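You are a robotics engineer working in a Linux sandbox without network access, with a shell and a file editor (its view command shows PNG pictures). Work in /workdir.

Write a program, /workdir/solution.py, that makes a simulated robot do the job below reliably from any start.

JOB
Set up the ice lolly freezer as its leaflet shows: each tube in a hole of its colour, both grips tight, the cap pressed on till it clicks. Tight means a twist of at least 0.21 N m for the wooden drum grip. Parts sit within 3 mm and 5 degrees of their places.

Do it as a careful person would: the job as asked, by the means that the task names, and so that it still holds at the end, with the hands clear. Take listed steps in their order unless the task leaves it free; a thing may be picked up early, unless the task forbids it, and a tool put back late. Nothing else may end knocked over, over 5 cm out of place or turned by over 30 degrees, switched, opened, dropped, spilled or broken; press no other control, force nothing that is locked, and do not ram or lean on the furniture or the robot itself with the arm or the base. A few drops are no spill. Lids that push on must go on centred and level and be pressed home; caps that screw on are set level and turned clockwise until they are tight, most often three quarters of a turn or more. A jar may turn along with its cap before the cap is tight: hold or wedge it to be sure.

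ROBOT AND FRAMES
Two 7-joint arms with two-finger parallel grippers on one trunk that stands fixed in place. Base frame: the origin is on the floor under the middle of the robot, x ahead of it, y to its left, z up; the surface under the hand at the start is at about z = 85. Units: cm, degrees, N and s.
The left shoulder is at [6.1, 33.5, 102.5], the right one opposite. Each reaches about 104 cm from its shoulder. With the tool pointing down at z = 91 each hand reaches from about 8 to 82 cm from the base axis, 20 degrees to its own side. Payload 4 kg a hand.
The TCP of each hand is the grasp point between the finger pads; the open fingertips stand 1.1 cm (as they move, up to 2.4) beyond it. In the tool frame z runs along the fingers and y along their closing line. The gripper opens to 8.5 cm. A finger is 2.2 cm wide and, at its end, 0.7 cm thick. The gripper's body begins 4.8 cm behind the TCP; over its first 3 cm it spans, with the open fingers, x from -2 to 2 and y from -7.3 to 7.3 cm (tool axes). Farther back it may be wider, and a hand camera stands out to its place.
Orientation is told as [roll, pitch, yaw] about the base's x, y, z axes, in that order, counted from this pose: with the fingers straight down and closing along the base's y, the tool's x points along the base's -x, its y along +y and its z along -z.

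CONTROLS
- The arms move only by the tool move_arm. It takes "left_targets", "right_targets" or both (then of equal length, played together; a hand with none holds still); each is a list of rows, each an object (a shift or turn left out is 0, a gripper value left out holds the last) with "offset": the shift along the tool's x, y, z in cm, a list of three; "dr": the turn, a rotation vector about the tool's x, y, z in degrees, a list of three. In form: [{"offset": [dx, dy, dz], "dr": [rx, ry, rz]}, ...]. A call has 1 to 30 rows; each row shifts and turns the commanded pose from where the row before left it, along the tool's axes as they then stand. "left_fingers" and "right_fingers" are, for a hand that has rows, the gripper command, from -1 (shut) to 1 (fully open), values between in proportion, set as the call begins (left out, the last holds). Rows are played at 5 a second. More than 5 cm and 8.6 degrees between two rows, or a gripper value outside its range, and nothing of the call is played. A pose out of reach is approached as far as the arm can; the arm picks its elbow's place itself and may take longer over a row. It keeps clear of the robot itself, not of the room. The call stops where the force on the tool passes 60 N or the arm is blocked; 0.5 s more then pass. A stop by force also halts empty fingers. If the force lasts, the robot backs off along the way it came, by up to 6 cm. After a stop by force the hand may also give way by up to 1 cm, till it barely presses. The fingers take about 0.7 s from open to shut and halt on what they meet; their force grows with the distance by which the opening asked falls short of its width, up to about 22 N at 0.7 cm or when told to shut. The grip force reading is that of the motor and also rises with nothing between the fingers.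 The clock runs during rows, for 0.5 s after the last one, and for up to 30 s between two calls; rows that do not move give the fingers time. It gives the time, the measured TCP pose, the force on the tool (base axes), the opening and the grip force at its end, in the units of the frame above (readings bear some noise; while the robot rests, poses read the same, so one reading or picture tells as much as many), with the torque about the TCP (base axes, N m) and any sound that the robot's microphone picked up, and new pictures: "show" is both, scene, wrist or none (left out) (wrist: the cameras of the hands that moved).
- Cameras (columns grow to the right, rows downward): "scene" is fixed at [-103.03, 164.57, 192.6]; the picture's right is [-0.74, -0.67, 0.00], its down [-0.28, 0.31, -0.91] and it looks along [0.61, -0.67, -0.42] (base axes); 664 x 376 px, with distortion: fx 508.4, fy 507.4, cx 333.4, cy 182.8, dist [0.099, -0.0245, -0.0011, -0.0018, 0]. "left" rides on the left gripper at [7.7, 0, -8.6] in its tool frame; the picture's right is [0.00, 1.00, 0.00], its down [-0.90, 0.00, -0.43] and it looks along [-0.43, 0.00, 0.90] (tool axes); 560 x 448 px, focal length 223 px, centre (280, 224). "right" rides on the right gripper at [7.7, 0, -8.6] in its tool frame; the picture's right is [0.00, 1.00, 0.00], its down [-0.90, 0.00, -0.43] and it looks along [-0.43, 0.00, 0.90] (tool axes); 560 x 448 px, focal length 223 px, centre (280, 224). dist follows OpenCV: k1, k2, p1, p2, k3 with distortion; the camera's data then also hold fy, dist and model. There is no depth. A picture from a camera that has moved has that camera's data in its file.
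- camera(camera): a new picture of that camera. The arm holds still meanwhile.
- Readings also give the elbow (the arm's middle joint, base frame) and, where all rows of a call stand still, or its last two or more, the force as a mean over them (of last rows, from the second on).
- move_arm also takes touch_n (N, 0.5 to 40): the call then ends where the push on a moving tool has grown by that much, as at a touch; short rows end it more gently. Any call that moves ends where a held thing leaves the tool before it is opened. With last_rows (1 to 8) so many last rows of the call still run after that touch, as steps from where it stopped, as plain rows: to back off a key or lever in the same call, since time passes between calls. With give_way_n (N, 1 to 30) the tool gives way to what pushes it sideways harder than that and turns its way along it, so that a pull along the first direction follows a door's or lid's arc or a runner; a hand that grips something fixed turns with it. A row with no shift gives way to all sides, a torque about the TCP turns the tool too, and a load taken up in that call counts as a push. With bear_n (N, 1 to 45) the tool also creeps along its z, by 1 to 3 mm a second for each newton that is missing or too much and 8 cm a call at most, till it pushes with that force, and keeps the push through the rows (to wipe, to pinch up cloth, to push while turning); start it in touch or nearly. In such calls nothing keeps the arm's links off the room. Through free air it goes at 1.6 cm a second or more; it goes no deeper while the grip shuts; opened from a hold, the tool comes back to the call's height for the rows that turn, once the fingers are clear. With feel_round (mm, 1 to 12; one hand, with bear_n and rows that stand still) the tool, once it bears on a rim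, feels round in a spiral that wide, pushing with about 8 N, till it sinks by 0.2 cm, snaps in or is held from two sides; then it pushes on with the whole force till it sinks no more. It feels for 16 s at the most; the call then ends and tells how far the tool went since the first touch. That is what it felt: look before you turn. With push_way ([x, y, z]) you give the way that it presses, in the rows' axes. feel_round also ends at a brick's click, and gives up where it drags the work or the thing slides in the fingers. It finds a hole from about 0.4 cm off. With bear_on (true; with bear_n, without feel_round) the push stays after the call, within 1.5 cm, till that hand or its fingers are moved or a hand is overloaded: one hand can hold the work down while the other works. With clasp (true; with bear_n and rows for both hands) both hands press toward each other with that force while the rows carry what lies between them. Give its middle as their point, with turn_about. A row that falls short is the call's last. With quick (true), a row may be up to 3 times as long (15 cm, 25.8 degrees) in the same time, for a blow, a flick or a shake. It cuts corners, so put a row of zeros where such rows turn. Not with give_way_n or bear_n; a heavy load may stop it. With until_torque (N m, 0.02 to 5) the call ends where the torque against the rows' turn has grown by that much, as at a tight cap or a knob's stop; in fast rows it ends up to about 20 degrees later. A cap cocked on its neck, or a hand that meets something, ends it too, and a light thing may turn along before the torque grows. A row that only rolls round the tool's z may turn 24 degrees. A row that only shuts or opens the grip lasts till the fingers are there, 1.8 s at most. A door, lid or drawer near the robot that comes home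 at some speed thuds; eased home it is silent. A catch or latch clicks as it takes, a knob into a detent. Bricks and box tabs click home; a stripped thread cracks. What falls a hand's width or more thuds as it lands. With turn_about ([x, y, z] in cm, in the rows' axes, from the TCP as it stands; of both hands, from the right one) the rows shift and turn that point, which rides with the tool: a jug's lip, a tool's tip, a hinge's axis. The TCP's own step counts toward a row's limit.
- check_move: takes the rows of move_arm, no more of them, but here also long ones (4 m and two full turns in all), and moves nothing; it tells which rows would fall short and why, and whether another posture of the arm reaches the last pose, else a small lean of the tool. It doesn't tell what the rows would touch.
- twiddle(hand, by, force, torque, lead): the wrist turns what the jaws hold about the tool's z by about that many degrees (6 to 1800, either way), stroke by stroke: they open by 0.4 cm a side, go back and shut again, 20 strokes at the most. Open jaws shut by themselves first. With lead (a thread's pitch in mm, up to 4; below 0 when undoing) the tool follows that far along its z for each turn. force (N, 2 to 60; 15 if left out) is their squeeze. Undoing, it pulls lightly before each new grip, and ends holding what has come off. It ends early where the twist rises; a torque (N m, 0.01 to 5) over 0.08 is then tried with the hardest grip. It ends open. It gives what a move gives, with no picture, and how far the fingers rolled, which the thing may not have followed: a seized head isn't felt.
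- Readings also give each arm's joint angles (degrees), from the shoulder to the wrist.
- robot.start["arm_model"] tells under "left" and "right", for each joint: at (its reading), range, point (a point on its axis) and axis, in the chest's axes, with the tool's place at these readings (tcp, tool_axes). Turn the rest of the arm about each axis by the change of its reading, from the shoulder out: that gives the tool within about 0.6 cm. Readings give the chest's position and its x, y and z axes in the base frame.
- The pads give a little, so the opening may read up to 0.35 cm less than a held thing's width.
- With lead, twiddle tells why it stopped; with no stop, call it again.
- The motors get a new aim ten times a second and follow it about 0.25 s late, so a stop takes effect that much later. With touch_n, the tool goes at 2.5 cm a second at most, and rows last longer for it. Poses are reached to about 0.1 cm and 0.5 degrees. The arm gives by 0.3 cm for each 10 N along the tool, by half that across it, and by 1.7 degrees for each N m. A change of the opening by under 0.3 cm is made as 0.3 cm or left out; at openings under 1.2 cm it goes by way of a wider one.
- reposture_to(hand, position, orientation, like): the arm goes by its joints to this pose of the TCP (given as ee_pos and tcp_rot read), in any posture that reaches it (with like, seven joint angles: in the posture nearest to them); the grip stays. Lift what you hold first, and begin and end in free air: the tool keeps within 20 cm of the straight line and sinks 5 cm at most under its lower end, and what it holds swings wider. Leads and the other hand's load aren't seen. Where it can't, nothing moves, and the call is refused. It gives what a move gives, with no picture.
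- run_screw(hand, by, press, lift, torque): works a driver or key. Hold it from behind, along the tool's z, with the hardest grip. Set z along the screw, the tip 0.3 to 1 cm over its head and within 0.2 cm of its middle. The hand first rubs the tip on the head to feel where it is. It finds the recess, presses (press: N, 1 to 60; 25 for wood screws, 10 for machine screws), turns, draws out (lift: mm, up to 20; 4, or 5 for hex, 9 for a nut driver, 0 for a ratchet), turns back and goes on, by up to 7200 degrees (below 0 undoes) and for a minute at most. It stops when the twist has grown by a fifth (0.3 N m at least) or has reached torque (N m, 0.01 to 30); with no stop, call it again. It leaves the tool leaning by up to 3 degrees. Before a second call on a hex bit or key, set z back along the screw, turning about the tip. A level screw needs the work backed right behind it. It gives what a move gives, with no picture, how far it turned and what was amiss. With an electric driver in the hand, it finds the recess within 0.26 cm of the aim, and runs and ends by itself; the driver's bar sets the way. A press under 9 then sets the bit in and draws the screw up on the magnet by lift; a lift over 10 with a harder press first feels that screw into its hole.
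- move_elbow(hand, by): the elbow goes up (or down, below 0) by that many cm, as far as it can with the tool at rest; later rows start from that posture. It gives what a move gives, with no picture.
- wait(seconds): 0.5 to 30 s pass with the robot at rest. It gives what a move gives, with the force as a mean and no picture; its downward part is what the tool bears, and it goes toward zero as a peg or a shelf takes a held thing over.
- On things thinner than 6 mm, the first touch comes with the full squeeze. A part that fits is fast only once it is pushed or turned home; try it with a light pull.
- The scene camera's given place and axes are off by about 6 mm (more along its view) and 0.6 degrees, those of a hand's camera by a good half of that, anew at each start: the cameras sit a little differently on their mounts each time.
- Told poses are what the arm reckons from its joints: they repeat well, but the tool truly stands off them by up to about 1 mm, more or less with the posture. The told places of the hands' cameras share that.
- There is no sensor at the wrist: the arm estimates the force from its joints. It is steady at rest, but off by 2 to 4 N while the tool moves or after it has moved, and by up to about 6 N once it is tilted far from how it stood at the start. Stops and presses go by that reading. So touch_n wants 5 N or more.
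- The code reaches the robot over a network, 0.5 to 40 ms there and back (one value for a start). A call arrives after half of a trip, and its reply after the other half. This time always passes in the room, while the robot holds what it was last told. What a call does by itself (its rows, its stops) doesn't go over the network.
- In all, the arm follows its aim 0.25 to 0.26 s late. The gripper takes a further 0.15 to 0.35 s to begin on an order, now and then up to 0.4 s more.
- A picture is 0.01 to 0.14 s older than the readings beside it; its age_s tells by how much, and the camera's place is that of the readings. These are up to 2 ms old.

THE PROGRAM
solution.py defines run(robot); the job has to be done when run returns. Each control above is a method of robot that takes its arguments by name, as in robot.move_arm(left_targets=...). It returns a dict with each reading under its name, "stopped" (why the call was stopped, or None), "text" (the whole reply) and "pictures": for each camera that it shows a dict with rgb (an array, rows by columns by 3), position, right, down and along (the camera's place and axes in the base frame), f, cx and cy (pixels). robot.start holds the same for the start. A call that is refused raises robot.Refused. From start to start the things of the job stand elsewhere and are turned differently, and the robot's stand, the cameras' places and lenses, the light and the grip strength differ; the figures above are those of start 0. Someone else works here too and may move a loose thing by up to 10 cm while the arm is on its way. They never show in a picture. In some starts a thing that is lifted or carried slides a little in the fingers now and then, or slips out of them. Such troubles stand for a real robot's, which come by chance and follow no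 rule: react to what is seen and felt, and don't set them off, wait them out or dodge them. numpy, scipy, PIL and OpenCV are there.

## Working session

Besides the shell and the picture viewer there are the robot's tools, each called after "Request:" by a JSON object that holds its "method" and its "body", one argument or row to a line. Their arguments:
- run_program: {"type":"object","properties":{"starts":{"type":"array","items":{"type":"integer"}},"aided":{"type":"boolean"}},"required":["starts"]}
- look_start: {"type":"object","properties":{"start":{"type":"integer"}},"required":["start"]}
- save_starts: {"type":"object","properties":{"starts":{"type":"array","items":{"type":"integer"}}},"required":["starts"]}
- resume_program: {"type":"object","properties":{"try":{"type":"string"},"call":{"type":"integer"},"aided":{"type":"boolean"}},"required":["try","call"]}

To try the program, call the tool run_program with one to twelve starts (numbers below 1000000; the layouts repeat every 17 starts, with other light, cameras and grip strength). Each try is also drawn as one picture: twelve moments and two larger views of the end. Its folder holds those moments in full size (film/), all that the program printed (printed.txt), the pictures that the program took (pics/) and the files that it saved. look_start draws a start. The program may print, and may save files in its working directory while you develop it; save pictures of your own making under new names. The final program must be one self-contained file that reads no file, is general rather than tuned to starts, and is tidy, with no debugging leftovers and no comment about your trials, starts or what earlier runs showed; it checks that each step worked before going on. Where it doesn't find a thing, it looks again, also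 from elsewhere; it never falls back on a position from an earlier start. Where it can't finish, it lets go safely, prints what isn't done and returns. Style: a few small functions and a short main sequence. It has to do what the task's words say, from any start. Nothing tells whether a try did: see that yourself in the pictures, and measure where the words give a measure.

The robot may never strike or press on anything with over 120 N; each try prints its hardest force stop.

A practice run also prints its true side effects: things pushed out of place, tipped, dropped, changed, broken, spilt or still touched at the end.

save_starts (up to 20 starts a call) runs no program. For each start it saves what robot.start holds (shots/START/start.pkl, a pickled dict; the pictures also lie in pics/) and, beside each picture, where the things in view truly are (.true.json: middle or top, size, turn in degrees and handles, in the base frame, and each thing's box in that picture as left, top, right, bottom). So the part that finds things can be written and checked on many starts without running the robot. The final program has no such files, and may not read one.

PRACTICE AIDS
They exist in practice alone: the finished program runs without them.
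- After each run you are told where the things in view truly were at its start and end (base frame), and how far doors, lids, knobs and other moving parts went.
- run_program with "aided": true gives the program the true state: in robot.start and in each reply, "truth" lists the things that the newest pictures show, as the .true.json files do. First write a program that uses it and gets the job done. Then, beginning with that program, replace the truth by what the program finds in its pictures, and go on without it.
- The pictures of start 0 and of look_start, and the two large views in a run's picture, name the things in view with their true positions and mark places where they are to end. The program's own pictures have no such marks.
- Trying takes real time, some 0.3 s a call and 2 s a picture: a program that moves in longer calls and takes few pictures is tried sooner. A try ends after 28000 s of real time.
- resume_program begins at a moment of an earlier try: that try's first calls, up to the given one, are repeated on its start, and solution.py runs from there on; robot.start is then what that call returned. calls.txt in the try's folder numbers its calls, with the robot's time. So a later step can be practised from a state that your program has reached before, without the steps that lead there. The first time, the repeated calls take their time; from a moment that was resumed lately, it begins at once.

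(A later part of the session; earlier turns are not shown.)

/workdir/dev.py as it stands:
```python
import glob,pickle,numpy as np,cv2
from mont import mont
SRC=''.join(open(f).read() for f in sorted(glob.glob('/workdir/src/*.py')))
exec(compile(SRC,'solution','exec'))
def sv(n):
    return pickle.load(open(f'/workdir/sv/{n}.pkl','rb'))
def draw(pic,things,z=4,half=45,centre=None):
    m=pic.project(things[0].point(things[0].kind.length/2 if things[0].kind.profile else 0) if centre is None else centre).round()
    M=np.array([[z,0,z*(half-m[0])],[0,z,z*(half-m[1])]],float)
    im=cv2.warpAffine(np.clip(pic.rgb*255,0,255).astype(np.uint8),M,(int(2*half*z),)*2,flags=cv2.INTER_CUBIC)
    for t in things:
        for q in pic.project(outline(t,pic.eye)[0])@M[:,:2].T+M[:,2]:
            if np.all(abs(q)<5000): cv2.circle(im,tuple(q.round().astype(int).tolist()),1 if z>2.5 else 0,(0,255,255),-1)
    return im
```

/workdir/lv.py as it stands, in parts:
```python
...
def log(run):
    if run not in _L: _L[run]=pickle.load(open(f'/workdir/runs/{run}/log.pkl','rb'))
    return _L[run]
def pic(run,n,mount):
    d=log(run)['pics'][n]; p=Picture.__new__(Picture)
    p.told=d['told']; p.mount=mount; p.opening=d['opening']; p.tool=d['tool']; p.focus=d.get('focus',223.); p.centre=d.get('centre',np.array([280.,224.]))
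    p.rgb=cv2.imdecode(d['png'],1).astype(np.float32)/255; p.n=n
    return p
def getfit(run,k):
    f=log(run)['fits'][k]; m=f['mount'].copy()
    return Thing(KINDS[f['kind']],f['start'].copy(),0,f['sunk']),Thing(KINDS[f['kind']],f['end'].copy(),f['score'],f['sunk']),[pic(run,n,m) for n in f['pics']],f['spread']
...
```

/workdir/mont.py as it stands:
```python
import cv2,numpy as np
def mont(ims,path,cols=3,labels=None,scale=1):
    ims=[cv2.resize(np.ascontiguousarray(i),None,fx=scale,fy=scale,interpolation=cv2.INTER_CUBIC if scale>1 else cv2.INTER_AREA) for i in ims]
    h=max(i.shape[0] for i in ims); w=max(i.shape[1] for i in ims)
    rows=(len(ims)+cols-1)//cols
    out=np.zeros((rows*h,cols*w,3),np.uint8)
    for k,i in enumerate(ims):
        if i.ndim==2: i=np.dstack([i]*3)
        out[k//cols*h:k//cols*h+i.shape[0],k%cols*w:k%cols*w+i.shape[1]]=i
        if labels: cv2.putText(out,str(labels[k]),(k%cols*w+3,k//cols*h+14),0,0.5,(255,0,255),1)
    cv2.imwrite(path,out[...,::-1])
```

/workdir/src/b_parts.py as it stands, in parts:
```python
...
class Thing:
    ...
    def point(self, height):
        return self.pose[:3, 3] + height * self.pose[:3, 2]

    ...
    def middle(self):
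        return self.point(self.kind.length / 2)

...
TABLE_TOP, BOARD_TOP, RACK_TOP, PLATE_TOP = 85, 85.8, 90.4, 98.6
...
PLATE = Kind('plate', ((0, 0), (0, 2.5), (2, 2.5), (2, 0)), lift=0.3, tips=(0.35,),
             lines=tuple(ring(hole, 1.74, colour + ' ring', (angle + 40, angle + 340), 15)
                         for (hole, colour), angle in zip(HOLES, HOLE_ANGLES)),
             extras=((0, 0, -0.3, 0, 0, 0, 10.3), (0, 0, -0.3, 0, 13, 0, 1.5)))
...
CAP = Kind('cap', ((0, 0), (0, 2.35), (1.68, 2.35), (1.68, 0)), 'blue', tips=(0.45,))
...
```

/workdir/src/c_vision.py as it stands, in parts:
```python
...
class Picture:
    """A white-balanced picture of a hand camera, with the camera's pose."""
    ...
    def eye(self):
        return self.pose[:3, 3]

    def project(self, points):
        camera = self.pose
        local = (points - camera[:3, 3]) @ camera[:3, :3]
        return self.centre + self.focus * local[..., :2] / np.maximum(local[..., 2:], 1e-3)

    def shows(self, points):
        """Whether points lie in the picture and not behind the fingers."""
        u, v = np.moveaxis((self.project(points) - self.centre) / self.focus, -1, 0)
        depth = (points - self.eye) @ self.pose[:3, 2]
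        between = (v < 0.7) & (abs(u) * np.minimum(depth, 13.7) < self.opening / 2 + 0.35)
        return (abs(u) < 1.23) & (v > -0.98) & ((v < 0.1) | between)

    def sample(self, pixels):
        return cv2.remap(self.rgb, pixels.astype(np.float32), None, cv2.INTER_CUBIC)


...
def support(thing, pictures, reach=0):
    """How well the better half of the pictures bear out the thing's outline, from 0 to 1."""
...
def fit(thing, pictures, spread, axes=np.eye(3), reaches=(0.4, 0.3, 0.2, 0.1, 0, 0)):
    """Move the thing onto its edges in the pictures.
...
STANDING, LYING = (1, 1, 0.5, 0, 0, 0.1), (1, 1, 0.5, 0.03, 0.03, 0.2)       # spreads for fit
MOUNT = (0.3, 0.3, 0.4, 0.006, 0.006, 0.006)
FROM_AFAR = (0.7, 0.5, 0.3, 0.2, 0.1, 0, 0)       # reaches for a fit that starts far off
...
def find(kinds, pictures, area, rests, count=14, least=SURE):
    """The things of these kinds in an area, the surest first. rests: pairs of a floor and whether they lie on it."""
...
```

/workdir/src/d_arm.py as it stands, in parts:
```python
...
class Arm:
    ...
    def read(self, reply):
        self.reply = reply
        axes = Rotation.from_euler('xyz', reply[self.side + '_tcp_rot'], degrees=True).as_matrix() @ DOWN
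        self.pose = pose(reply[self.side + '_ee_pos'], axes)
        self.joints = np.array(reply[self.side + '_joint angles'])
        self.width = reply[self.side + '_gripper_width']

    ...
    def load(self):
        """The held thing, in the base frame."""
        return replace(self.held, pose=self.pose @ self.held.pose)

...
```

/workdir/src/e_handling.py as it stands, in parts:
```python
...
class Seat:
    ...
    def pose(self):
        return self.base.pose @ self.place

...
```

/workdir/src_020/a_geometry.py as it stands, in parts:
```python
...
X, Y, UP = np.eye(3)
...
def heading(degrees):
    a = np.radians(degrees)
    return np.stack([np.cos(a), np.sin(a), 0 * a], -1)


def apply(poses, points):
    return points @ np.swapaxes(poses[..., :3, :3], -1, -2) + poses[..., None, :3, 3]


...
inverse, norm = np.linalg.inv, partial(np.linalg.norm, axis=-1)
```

View /workdir/v/b.png

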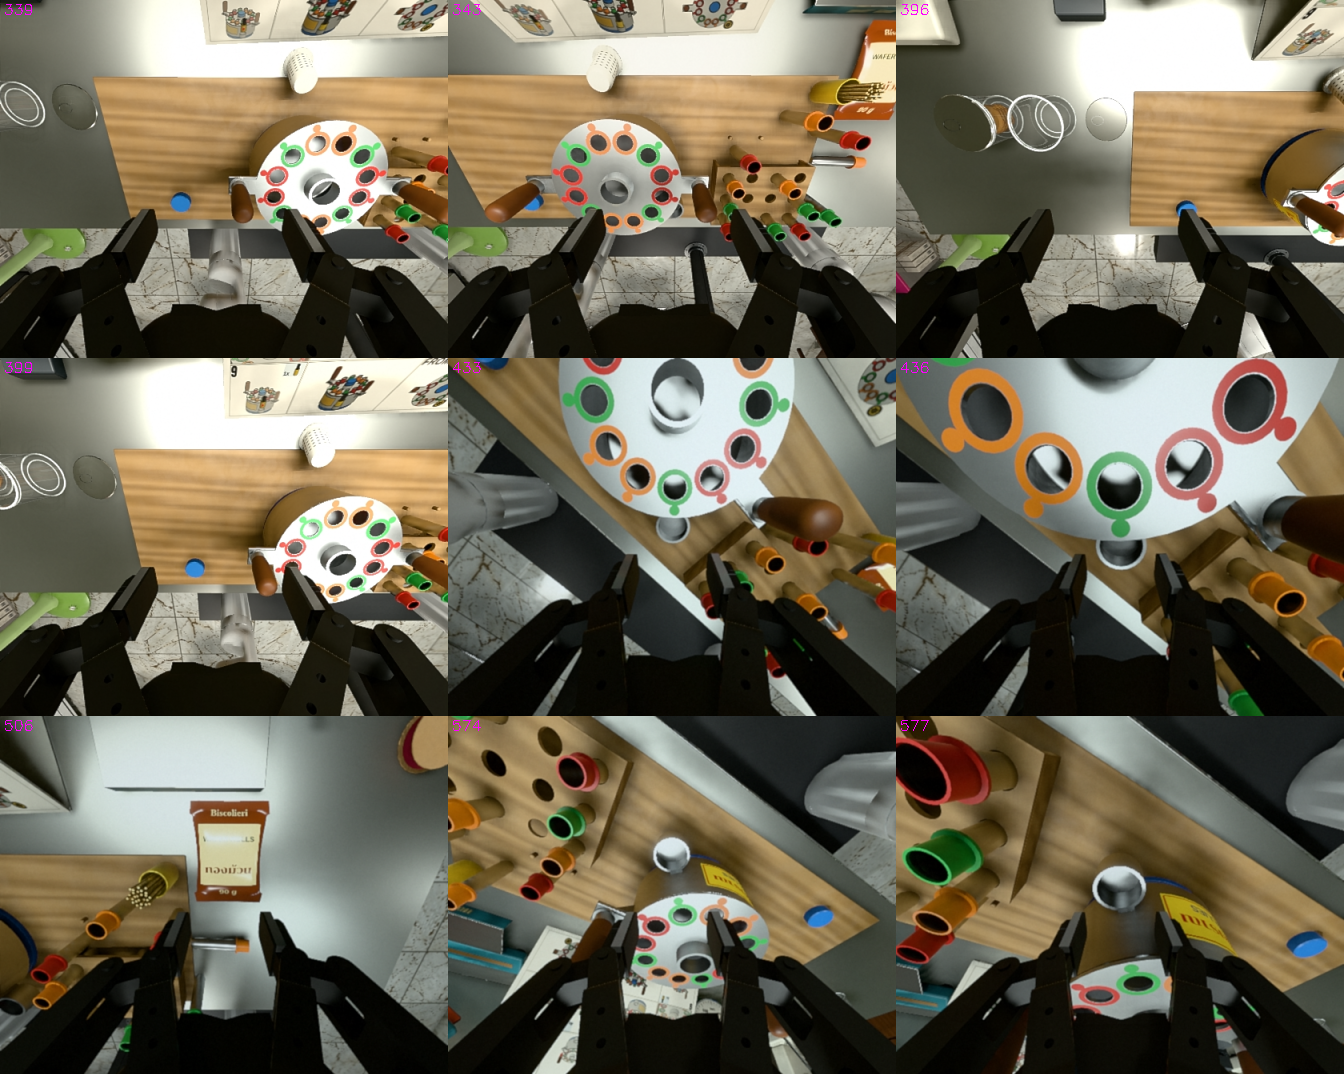

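```bash
cd /workdir; cp -r src src_023; cat runs/023_start81/pics/375_left.json | head -c 700; echo; cat t6.py; cat t6.sh; cat lv.py; ls sv | head -40; cat fake.py
```

```text
{"position": [29.0, 9.61, 123.91], "right": [0.0023, -1.0, 0.0021], "down": [-0.9027, -0.0012, 0.4302], "along": [-0.4302, -0.0029, -0.9027], "f": 222.9, "cx": 280.0, "cy": 224.0, "age_s": 0.032}
"""scores of true things and phantoms in the logged second-look surveys"""
from lv import *
import glob
K={k.name:k for k in [*LOOSE, DRUM, PLATE, RACK, TABLE]}
import dev
for run in sys.argv[1:]:
    st=pickle.load(open(f'runs/{run}/steps.pkl','rb'))
    t0,t1=st[1]['time'],st[2]['time']; pics=log(run)['pics']; res=[]
    for i,(side,half) in enumerate((('left',(24,78)),('right',(-55,24)))):
        ns=[n for n,p in enumerate(pics) if t0<p['time']<=t1 and p['side']==side][-6:]
        P=[pic(run,n,st[2]['arms'][i][0]) for n in ns]
        res+=find(LOOSE,P,[(10,half[0]),(68,half[1])],list(product((TABLE_TOP,BOARD_TOP),(False,True)))+[(RACK_TOP,True),(PLATE_TOP,True)],least=0.22)
    out=[]
    for kinds,name in (([GRIP],'grip'),([BASKET],'bas'),([CAP],'cap'),([CUP],'cup'),(TUBES,'tube')):
        good,bad=[],[]
        for k in kinds:
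            s=sorted([t.score for t in res if t.kind is k])[::-1]; good+=(s+[0]*4)[:LOOSE[k]]; bad+=s[LOOSE[k]:]
        out.append(f"{name} {min(good):.2f}/{max(bad,default=0):.2f}")
    print(run[-2:],*out,'weak',sum(t.score<0.33 for t in res),flush=True)
export OMP_NUM_THREADS=1; (python t6.py 018_start43 018_start35 018_start36 018_start38 > o1 & python t6.py 018_start41 018_start44 017_start37 017_start39 > o2; wait); cat o1 o2
"""view fits of a run's log: python lv.py RUN fitno[:picidx] ..."""
from dev import *
import sys
KINDS={k.name:k for k in [*LOOSE,DRUM,PLATE,RACK,STUD,HOLDER,NECK]}
_L={}
def log(run):
    if run not in _L: _L[run]=pickle.load(open(f'/workdir/runs/{run}/log.pkl','rb'))
    return _L[run]
def pic(run,n,mount):
    d=log(run)['pics'][n]; p=Picture.__new__(Picture)
    p.told=d['told']; p.mount=mount; p.opening=d['opening']; p.tool=d['tool']; p.focus=d.get('focus',223.); p.centre=d.get('centre',np.array([280.,224.]))
    p.rgb=cv2.imdecode(d['png'],1).astype(np.float32)/255; p.n=n
    return p
def getfit(run,k):
    f=log(run)['fits'][k]; m=f['mount'].copy()
    return Thing(KINDS[f['kind']],f['start'].copy(),0,f['sunk']),Thing(KINDS[f['kind']],f['end'].copy(),f['score'],f['sunk']),[pic(run,n,m) for n in f['pics']],f['spread']
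if __name__=='__main__':
    ims=[];labs=[];z,half,cols=2,80,4
    for a in sys.argv[1:]:
        if '_start' in a: run=a; continue
        if '=' in a: exec(a); continue
        k,*i=map(int,a.split(':')); s,e,P,_=getfit(run,k)
        for p in ([P[j] for j in i] or P): ims.append(draw(p,[e],z=z,half=half)); labs.append(f'{run[-3:]} #{k} p{p.n} {e.score:.2f}')
    mont(ims,'/workdir/v/a.png',cols=cols,labels=labs)
0.pkl
1.pkl
10.pkl
11.pkl
12.pkl
13.pkl
14.pkl
15.pkl
16.pkl
2.pkl
3.pkl
4.pkl
5.pkl
6.pkl
7.pkl
8.pkl
9.pkl
f0.pkl
f1.pkl
f10.pkl
f11.pkl
f12.pkl
f13.pkl
f14.pkl
f15.pkl
f16.pkl
f2.pkl
f3.pkl
f4.pkl
f5.pkl
f6.pkl
f7.pkl
f8.pkl
f9.pkl
mL0.pkl
mL1.pkl
mL10.pkl
mL11.pkl
mL12.pkl
mL13.pkl
"""dry run of the planning: no pictures, no physics"""
import glob,pickle,sys,time,numpy as np,cv2,traceback
cv2.setNumThreads(1)
np.set_printoptions(precision=1,suppress=True,linewidth=200)
exec(compile(''.join(open(f).read() for f in sorted(glob.glob('/workdir/src/*.py'))),'solution','exec'))
V='-v' in sys.argv
class Robot:
    class Refused(Exception): pass
    def __init__(s,n):
        s.start=pickle.load(open(f'shots/{n}/start.pkl','rb')); s.r=dict(s.start); s.r['stopped']=None; s.r['text']='snap'; s.n=0; s.travel=0
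    def P(s,side):
        return pose(s.r[side+'_ee_pos'],Rotation.from_euler('xyz',s.r[side+'_tcp_rot'],degrees=True).as_matrix()@DOWN)
    def set(s,side,T):
        s.r[side+'_ee_pos']=T[:3,3].copy(); s.r[side+'_tcp_rot']=Rotation.from_matrix(T[:3,:3]@DOWN).as_euler('xyz',degrees=True)
        q=ARMS[side].posture(T); g=ARMS[side].sign; s.r[side+'_joint angles']=np.array([-g*q[0],q[1],0,q[2],g*q[3],q[4],g*q[5]])
        e=abs(ARMS[side].tool_at(q)-T).max(); s.n+=1
        if e>0.01: print('   FK off',side,round(e,1),T[:3,3],q)
    def move_arm(s,**k):
        side='left' if 'left_targets' in k else 'right'; T=s.P(side)
        s.travel+=len(k[side+'_targets'])/5+0.5
        assert all(norm(np.array(r.get('offset',(0,0,0))))<5 and norm(np.array(r.get('dr',(0,0,0))))<8.6 for r in k[side+'_targets'])
        for r in k[side+'_targets']: T=T@nudge(np.r_[r.get('offset',(0,0,0)),np.radians(r.get('dr',(0,0,0)))])
        s.set(side,T)
        if side+'_fingers' in k:
            w=(k[side+'_fingers']+1)*4.25; s.r[side+'_gripper_width']=w if w>0.1 else s.r[side+'_gripper_width']-SLACK
        return dict(s.r)
    def reposture_to(s,hand,position,orientation,like):
        s.set(hand,pose(position,Rotation.from_euler('xyz',orientation,degrees=True).as_matrix()@DOWN))
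        if 0: print('      hop',hand,np.array(position),np.array(like).round())
        return dict(s.r)
    def move_elbow(s,**k): return dict(s.r)
    def twiddle(s,**k): return dict(s.r,stopped='torque')
ARMS={}
_init=Arm.__init__
def init(s,robot,side,things): _init(s,robot,side,things); ARMS[side]=s
Arm.__init__=init
Arm.picture=lambda s: s.side
def fit(t,*a,**k): return replace(t,score=0.6)
def support(*a): return 0.6
def check_hold(*a): return 0.6
KINDS={k.name:k for k in [*LOOSE,DRUM,PLATE,RACK]}
def find(kinds,pics,area,*a,**k):
    F=[Thing(KINDS[k],p.copy(),s) for k,p,s in FOUND[pics[0]=='left'] if KINDS[k] in kinds]
    if N==3 and BASKET in kinds and pics[0]=='left': F.append(Thing(BASKET,frame(np.array([33.26,66.23,87.22])-3.85*unit(np.array([.49,.87,.11])),[.49,.87,.11],-UP),.5))
    F=[t for i,t in enumerate(F) if not any(overlap(t,o) for o in F[:i])]
    return [t for t in F if (t.middle[:2]>area[0]).all() and (t.middle[:2]<area[1]).all() and not any(t.pose[:2,3].round(3).tolist()==g for g in GONE)]
def _hold(h): return f"{np.degrees(np.arctan2(h[0,2],-h[2,2])):.0f}"
_take=take
def take(arm,thing,grasp,spin):
    GONE.append(thing.pose[:2,3].round(3).tolist())
    c=best_turn(arm,thing,grasp,HOVER,[o for o in arm.obstacles() if o is not thing])[0]
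    if V or thing.lying or arm.other.held or c>0.5 or abs(grasp.hold[2,2])<0.9: OUT.append(f"{arm.side[0]}:{thing.kind.name[:3]}{'~' if thing.lying else ''}{_hold(grasp.hold)}/{c:.1f}")
    else: OUT.append(arm.side[0])
    return _take(arm,thing,grasp,spin)
_insert=insert
def insert(arm,seat):
    c=seat_turn(arm,seat,Grasp(arm.held.pose,arm.opening))[0]; OUT[-1]+=(f'>{c:.1f}' if c>1.2 else '')+'(RACK)'*(seat.base.kind is RACK)
    return _insert(arm,seat)
_route=Arm.route; LACK=[]
def route(self,goal):
    balls = np.vstack([hand_balls(self.opening)] + ([skin(self.held)] if self.held else []))
    ends, obstacles = np.array([self.pose, goal]), self.obstacles()
    names=[t.kind.name for t in obstacles for b in t.kind.blocks]
    try: chain=_route(self,goal)
    except Trouble:
        g=gaps(ends, balls, obstacles)
        print('route',self.side,self.pose[:3,3],self.joints.round(),goal[:3,3],self.posture(goal).round(),g.min(0),[names[i] for i in g.argmin(0)]); raise
    path = self.tool_at(np.linspace(chain[:-1], chain[1:], 40).reshape(-1, 6)); g=gaps(path,balls,obstacles)
    far=norm(path[:, None, :3, 3] - ends[:, :3, 3]).min(1)
    if (far>8).any():
        m=g[:,far>8]; LACK.append(m.min())
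        if m.min()<1.5: OUT.append(f'[{m.min():.1f} {names[m.min(1).argmin()]}]')
    return chain
Arm.route=route
_plan=plan
def plan(arms,things,seat):
    c=_plan(arms,things,seat)
    if not c and V:
        for arm,thing in product(arms,things):
            ob=[o for o in arm.obstacles() if o is not thing]; names=[t.kind.name for t in ob for b in t.kind.blocks]; R=[]
            for grasp in grasps(seat.kind,thing.lying):
                tools = thing.pose @ turn(UP, np.arange(0, 360, 180 if thing.lying else 15)) @ inverse(grasp.hold)
                path = pose(np.multiply.outer((0, 0.12, 0.25, 0.45, 0.7, 1), HOVER * way_off(thing, tools))) @ tools
                g=gaps(path,hand_balls(grasp.width+SLACK),ob).min(1); st=arm.strain(path).max(0); k=(g.min(0)-100*np.isinf(st)).argmax()
                R.append((g[:,k].min()-100*np.isinf(st[k]),f"{arm.side} {thing.middle} {thing.pose[:3,2]} {_hold(grasp.hold)} strain {st[k]:.1f} {arm.posture(tools[k]).round()} gap {g[:,k].min():.2f} {names[g[:,k].argmin()]}"))
            for r in sorted(R)[::-1][:2]: print(r[1])
    return c
def persist(bench,step,*a): step(bench,*a); return True
def close_up(p,*a): return p
def track_freezer(*a): pass
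for N in [int(a) for a in sys.argv[1:] if a[0]!='-']:
    FOUND=pickle.load(open(f'sv/f{N}.pkl','rb')); GONE=[]; OUT=[]; t0=time.process_time(); r=Robot(N)
    try: run(r)
    except Exception as e: OUT.append('FAIL '+repr(e)+' '+' '.join(f.name for f in traceback.extract_tb(e.__traceback__)[1:])); 
    print(N,' '.join(OUT),f'cpu {time.process_time()-t0:.0f} calls {r.n} travel {r.travel:.0f}',flush=True)
```

```bash
cd /workdir; cat dev.py; cat > raw.py <<'E'
from dev import *
import json,glob
def rawpic(run,n,mount=None,opening=8.5):
    f=glob.glob(f'/workdir/runs/{run}/pics/{int(n):03d}_*.png')[0]
    d=json.load(open(f[:-3]+'json')); d['rgb']=cv2.imread(f)[...,::-1]
    for k in ('position','right','down','along'): d[k]=np.array(d[k])
    p=Picture(d,np.eye(4) if mount is None else mount,opening); p.n=n
    return p
def mount_of(run,ns):
    """calibrate from the nine plate views"""
    m=np.eye(4); P=[rawpic(run,n,m) for n in ns]
    c=P[0].eye+30*P[0].pose[:3,2]
    seen=find([PLATE],P[:1],[c[:2]-6,c[:2]+6],[(c[2]-0.3,False)],2,0.15)[0]
    for i in range(len(P)): seen=fit(seen,P[:i+1],STANDING+MOUNT,reaches=FROM_AFAR)
    return m,seen
E
cat > u1.py <<'E'
from raw import *
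from lv import log,pic
import pickle
def prof(cap,p,h):
    rr=np.arange(0.2,2.3,0.1)
    g=p.sample(p.project(cap.pose[:3,3]+h*cap.pose[:3,2]+rr[:,None,None]*heading(np.arange(0,360,15))))
    return rr,g
def stat(cap,p):
    h=max((0,1.68),key=lambda h:cap.point(h)[2])
    rr,g=prof(cap,p,h); v=g.mean(-1)
    inner=v[rr<1.0].mean(); out=v[(rr>1.45)&(rr<2.0)]
    return round(float(norm(p.eye-cap.middle)),0), round(float(np.percentile(out,25)/inner),2), round(float(out.mean()/inner),2), round(float(v[rr<2].std()/v[rr<2].mean()),2)
m,pl=mount_of('023_start81',[34,37,41,46,49,53,58,62,66]); print(m[:3,3],pl.score)
for ns in ([177,182,185,189,194,198],[375,378,382,386,389,392],[480,484,487,491,494,498],[581,584,587,591,595,599],[687,690,693,697,701,704],[350,353],[422,425],[526,529]):
    P=[rawpic('023_start81',n,m) for n in ns]
    for c in find([CAP],P,[(10,24),(68,78)],[(BOARD_TOP,False)])[:1]:
        print(ns[0],c.middle,round(c.score,2),[stat(c,p) for p in P if p.shows(c.middle[None])[0]])
for run in sorted(glob.glob('runs/02[12]_*')):
    run=run[5:]
    st=pickle.load(open(f'runs/{run}/steps.pkl','rb'))
    if len(st)<3: continue
    t0,t1=st[1]['time'],st[2]['time']; pics=log(run)['pics']
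    c=[Thing(CAP,p) for k,p,s,u in st[2]['things'] if k=='cap'][0]
    ns=[n for n,p in enumerate(pics) if t0<p['time']<=t1 and p['side']=='left'][-6:]
    P=[pic(run,n,st[2]['arms'][0][0]) for n in ns]
    print(run,[stat(c,p)[1:] for p in P if p.shows(c.middle[None])[0] and support(c,[p])>0.3])
E
export OMP_NUM_THREADS=1; python u1.py
```

```text
import glob,pickle,numpy as np,cv2
from mont import mont
SRC=''.join(open(f).read() for f in sorted(glob.glob('/workdir/src/*.py')))
exec(compile(SRC,'solution','exec'))
def sv(n):
    return pickle.load(open(f'/workdir/sv/{n}.pkl','rb'))
def draw(pic,things,z=4,half=45,centre=None):
    m=pic.project(things[0].point(things[0].kind.length/2 if things[0].kind.profile else 0) if centre is None else centre).round()
    M=np.array([[z,0,z*(half-m[0])],[0,z,z*(half-m[1])]],float)
    im=cv2.warpAffine(np.clip(pic.rgb*255,0,255).astype(np.uint8),M,(int(2*half*z),)*2,flags=cv2.INTER_CUBIC)
    for t in things:
        for q in pic.project(outline(t,pic.eye)[0])@M[:,:2].T+M[:,2]:
            if np.all(abs(q)<5000): cv2.circle(im,tuple(q.round().astype(int).tolist()),1 if z>2.5 else 0,(0,255,255),-1)
    return imTraceback (most recent call last):
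  File "/workdir/u1.py", line 13, in <module>
    m,pl=mount_of('023_start81',[34,37,41,46,49,53,58,62,66]); print(m[:3,3],pl.score)
         ~~~~~~~~^^^^^^^^^^^^^^^^^^^^^^^^^^^^^^^^^^^^^^^^^^^^
  File "/workdir/raw.py", line 13, in mount_of
    seen=find([PLATE],P[:1],[c[:2]-6,c[:2]+6],[(c[2]-0.3,False)],2,0.15)[0]
         ~~~~~~~~~~~~~~~~~~~~~~~~~~~~~~~~~~~~~~~~~~~~~~~~~~~~~~~~~~~~~~~^^^
IndexError: list index out of range
```

```bash
cd /workdir; python - <<'E'
s=open('raw.py').read()
s=s.replace("""    c=P[0].eye+30*P[0].pose[:3,2]
    seen=find([PLATE],P[:1],[c[:2]-6,c[:2]+6],[(c[2]-0.3,False)],2,0.15)[0]""","""    c=P[0].eye+30*(0.9*P[0].pose[:3,2]+0.43*P[0].pose[:3,1])
    seen=find([PLATE],P[:1],[c[:2]-6,c[:2]+6],[(c[2]-0.3,False)],2,0.15)[0]""")
open('raw.py','w').write(s)
E
export OMP_NUM_THREADS=1; python u1.py
```

```text
Traceback (most recent call last):
  File "/workdir/u1.py", line 13, in <module>
    m,pl=mount_of('023_start81',[34,37,41,46,49,53,58,62,66]); print(m[:3,3],pl.score)
         ~~~~~~~~^^^^^^^^^^^^^^^^^^^^^^^^^^^^^^^^^^^^^^^^^^^^
  File "/workdir/raw.py", line 13, in mount_of
    seen=find([PLATE],P[:1],[c[:2]-6,c[:2]+6],[(c[2]-0.3,False)],2,0.15)[0]
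         ~~~~~~~~~~~~~~~~~~~~~~~~~~~~~~~~~~~~~~~~~~~~~~~~~~~~~~~~~~~~~~~^^^
IndexError: list index out of range
```

```bash
cd /workdir; for n in 029 034 037 041; do cat runs/023_start81/pics/${n}_left.json; echo; done; python - <<'E'
from raw import *
P=[rawpic('023_start81',n) for n in (9,12,17,22,26,29)]
print([(t.middle,t.score) for t in find([PLATE],P,[(15,-5),(65,73)],[(BOARD_TOP,False)],2)])
E
```

```text
{"position": [49.7, 12.01, 123.88], "right": [0.0012, -1.0, -0.0009], "down": [-0.9019, -0.0015, 0.432], "along": [-0.432, 0.0003, -0.9019], "f": 222.9, "cx": 280.0, "cy": 224.0, "age_s": 0.025}
{"position": [45.54, 41.12, 117.47], "right": [0.1844, -0.9828, -0.0005], "down": [-0.887, -0.1666, 0.4308], "along": [-0.4235, -0.0791, -0.9024], "f": 222.9, "cx": 280.0, "cy": 224.0, "age_s": 0.039}
{"position": [53.87, 38.28, 109.45], "right": [0.8489, -0.3709, -0.3764], "down": [-0.1975, -0.8833, 0.4252], "along": [-0.4902, -0.2866, -0.8232], "f": 222.9, "cx": 280.0, "cy": 224.0, "age_s": 0.05}
{"position": [47.37, 31.63, 111.49], "right": [0.8486, 0.5128, 0.1298], "down": [0.5052, -0.8584, 0.0884], "along": [0.1568, -0.0095, -0.9875], "f": 222.9, "cx": 280.0, "cy": 224.0, "age_s": 0.038}
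[(array([45.4834082 , 41.12220989, 87.28143903]), np.float64(0.6409443154966181))]
```

```bash
cd /workdir; sed -i 's/+0.43\*P\[0\].pose/-0.43*P[0].pose/' raw.py; export OMP_NUM_THREADS=1; python u1.py
```

```text
[-0.3398756  -0.11166051  0.21779431] 0.7784160989292432
177 [31.03002834 41.33529001 86.61473648] 0.82 [(47.0, 0.99, 1.0, 0.01), (38.0, 0.99, 1.0, 0.01), (42.0, 0.99, 1.0, 0.01), (44.0, 0.98, 1.0, 0.02)]
375 [36.29211321 35.06436559 86.76008971] 0.75 [(45.0, 0.44, 0.68, 0.3), (38.0, 0.6, 0.75, 0.2), (44.0, 0.27, 0.65, 0.43), (45.0, 0.33, 0.71, 0.37), (39.0, 0.54, 0.78, 0.21), (47.0, 0.9, 1.09, 0.22)]
480 [36.38508603 35.26788364 86.76793878] 0.77 [(43.0, 0.49, 0.69, 0.26), (37.0, 0.67, 0.76, 0.19), (46.0, 0.31, 0.67, 0.43), (48.0, 0.32, 0.72, 0.42), (40.0, 0.51, 0.76, 0.22), (46.0, 0.47, 0.67, 0.27)]
581 [36.35958954 35.21730453 86.79406797] 0.77 [(44.0, 0.5, 0.69, 0.25), (37.0, 0.72, 0.77, 0.14), (44.0, 0.3, 0.68, 0.39), (48.0, 0.31, 0.71, 0.41), (41.0, 0.62, 0.79, 0.18), (48.0, 0.52, 0.78, 0.28)]
687 [36.30896454 35.20361594 86.7778983 ] 0.76 [(46.0, 0.54, 0.71, 0.26), (37.0, 0.67, 0.75, 0.16), (42.0, 0.26, 0.65, 0.38), (45.0, 0.34, 0.71, 0.36), (41.0, 0.54, 0.82, 0.23), (49.0, 0.53, 0.77, 0.37)]
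350 [31.02405633 41.36554316 86.60814735] 0.73 [(24.0, 0.98, 0.99, 0.01), (16.0, 0.94, 0.96, 0.05)]
422 [36.29380142 35.12637166 86.88263011] 0.7 [(24.0, 0.23, 0.62, 0.3), (16.0, 0.24, 0.54, 0.45)]
526 [36.37155925 35.26018506 86.81023815] 0.76 [(24.0, 0.41, 0.59, 0.25), (16.0, 0.48, 0.57, 0.27)]
021_start49 [(0.98, 0.99, 0.01), (0.98, 1.0, 0.01), (0.98, 1.0, 0.01), (0.98, 1.0, 0.02), (0.97, 0.99, 0.02), (0.97, 0.99, 0.02)]
021_start57 [(0.98, 1.0, 0.02), (0.98, 1.0, 0.02), (0.99, 1.0, 0.01), (0.98, 1.01, 0.02), (0.95, 0.99, 0.03), (0.99, 1.0, 0.02)]
021_start59 [(0.99, 1.0, 0.02), (0.99, 1.01, 0.02), (1.0, 1.01, 0.01), (0.97, 1.0, 0.03)]
021_start61 [(1.0, 1.0, 0.01), (0.99, 1.0, 0.01), (1.0, 1.0, 0.0), (0.98, 1.0, 0.02)]
021_start62 [(0.99, 1.0, 0.01), (0.99, 1.0, 0.01), (0.99, 1.0, 0.01), (1.0, 1.01, 0.01), (0.98, 0.9, 0.14)]
021_start63 [(0.99, 1.0, 0.01), (0.99, 1.0, 0.01), (1.0, 1.0, 0.01), (0.63, 3.24, 1.27), (1.0, 1.01, 0.01)]
021_start64 [(0.99, 1.0, 0.01), (0.99, 1.0, 0.01), (0.99, 1.0, 0.01), (1.0, 1.0, 0.01), (0.99, 1.0, 0.01), (0.98, 1.0, 0.01)]
021_start65 [(0.99, 1.0, 0.01), (0.97, 1.0, 0.02), (0.98, 1.0, 0.02), (0.95, 1.0, 0.03), (0.97, 1.0, 0.04), (0.99, 1.0, 0.01)]
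021_start66 [(0.98, 0.99, 0.01), (0.98, 1.0, 0.02), (0.98, 1.0, 0.02), (0.98, 1.0, 0.02), (0.98, 1.01, 0.03), (0.98, 0.99, 0.02)]
022_start64 [(0.99, 0.99, 0.01), (0.99, 1.0, 0.01), (0.99, 1.0, 0.01), (0.99, 1.0, 0.01), (0.99, 1.0, 0.01), (0.99, 1.0, 0.01)]
022_start67 [(0.98, 1.0, 0.02), (0.97, 0.99, 0.02), (0.99, 1.0, 0.01), (0.98, 1.0, 0.02), (1.0, 1.0, 0.01)]
022_start68 [(1.0, 1.0, 0.01), (0.99, 1.0, 0.01), (0.99, 1.0, 0.01), (0.99, 1.0, 0.01), (0.99, 1.0, 0.01)]
022_start69 [(0.99, 1.0, 0.01), (0.99, 1.01, 0.01), (1.0, 1.01, 0.01), (0.99, 1.0, 0.02)]
022_start70 [(0.99, 1.0, 0.01), (0.99, 1.0, 0.01), (0.99, 1.0, 0.01), (1.0, 1.01, 0.01)]
022_start71 [(1.0, 1.01, 0.01), (0.98, 1.0, 0.02), (0.99, 1.0, 0.01), (0.99, 1.01, 0.02)]
022_start72 [(0.99, 1.0, 0.01), (0.98, 0.99, 0.01), (0.99, 1.0, 0.01), (0.98, 1.0, 0.02)]
022_start73 [(0.99, 1.0, 0.01), (0.97, 0.99, 0.02), (0.99, 1.0, 0.01), (0.98, 1.0, 0.02)]
022_start74 [(0.99, 1.0, 0.01), (0.98, 1.0, 0.02), (1.0, 1.0, 0.01), (0.98, 1.0, 0.02), (0.96, 0.99, 0.03), (0.98, 1.0, 0.02)]
022_start75 [(0.99, 1.0, 0.01), (0.99, 1.0, 0.01), (0.99, 1.0, 0.01), (1.0, 1.01, 0.02)]
022_start76 [(0.99, 1.0, 0.02), (0.98, 1.0, 0.02), (0.99, 1.0, 0.01), (0.97, 1.0, 0.03)]
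022_start77 [(0.99, 1.0, 0.02), (0.97, 0.99, 0.03), (0.99, 1.01, 0.02), (0.97, 1.0, 0.03), (0.99, 0.97, 0.08)]
```

```bash
cd /workdir; cat > u2.py <<'E'
from lv import *
import glob
def cv(cap,p):
    h=cap.kind.length*((p.eye-cap.middle)@cap.pose[:3,2]>0)
    pts=apply(cap.pose,h*UP+np.linspace(0.3,1.8,6)[:,None,None]*heading(np.arange(0,360,30)))
    v=p.sample(p.project(pts)).sum(-1)
    return v.std()/v.mean()
for run in sorted(glob.glob('runs/02[12]_*')):
    run=run[5:]; out=[]
    for k,f in enumerate(log(run)['fits']):
        if f['kind']=='cap':
            s,e,P,sp=getfit(run,k)
            out+=[f"{'H' if isinstance(sp,str) else ''}{cv(e,p):.2f}({support(e,[p]):.2f})" for p in P[-2:]]
    print(run[-2:],*out)
E
export OMP_NUM_THREADS=1; python u2.py
```

```text
49 0.01(0.65) 0.01(0.67) 0.04(0.70) H0.12(0.65) 0.09(0.81) 0.07(0.85)
57 0.04(0.73) 0.04(0.72) 0.14(0.76) H0.13(0.58) 0.04(0.74) 0.02(0.81)
59 0.06(0.65) 0.06(0.62) 0.05(0.71) H0.32(0.68) 0.19(0.80) 0.10(0.77)
61 0.03(0.84) 0.03(0.84) 0.24(0.76) H0.20(0.53) 0.05(0.78) 0.04(0.74)
62 0.01(0.73) 0.01(0.69) 0.06(0.73) H0.18(0.66) 0.03(0.81) 0.03(0.76)
63 0.01(0.71) 0.01(0.66) 0.04(0.70) H0.23(0.69) 0.08(0.81) 0.03(0.84)
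64 0.01(0.70) 0.01(0.68) 0.06(0.76) H0.17(0.71) 0.03(0.78) 0.03(0.78)
65 0.02(0.64) 0.02(0.63) 0.10(0.72) H0.23(0.59) 0.09(0.86) 0.09(0.81)
66 0.01(0.71) 0.01(0.70) 0.07(0.69) H0.12(0.66) 0.07(0.86) 0.09(0.86)
64 0.02(0.75) 0.02(0.74) 0.06(0.03) 0.36(0.04) 0.25(0.05) 0.04(0.72) 0.04(0.68) 0.09(0.76) H0.08(0.67) 0.04(0.81) 0.05(0.84)
67 0.01(0.71) 0.01(0.72) 0.04(0.80) H0.23(0.69) 0.10(0.78) 0.03(0.82)
68 0.01(0.67) 0.01(0.66) 0.08(0.75) H0.10(0.66) 0.10(0.82) 0.08(0.84)
69 0.04(0.76) 0.03(0.76) 0.17(0.72) H0.17(0.55) 0.03(0.81) 0.02(0.81)
70 0.05(0.71) 0.05(0.71) 0.05(0.78) H0.16(0.54) 0.10(0.82) 0.04(0.80)
71 0.01(0.67) 0.01(0.65) 0.06(0.76) H0.30(0.70) 0.16(0.79) 0.10(0.86)
72 0.02(0.85) 0.02(0.84) 0.13(0.78) H0.17(0.61) 0.03(0.81) 0.02(0.80)
73 0.03(0.84) 0.03(0.83) 0.17(0.78) H0.14(0.57) 0.08(0.84) 0.06(0.87)
74 0.06(0.79) 0.06(0.75) 0.12(0.77) H0.17(0.60) 0.04(0.79) 0.03(0.78)
75 0.03(0.82) 0.03(0.83) 0.18(0.76) H0.25(0.65) 0.05(0.75) 0.03(0.77)
76 0.05(0.68) 0.05(0.67) 0.17(0.75) H0.17(0.69) 0.10(0.79) 0.08(0.82)
77 0.01(0.62) 0.01(0.59) 0.07(0.73) H0.20(0.75) 0.15(0.81) 0.06(0.73)
```

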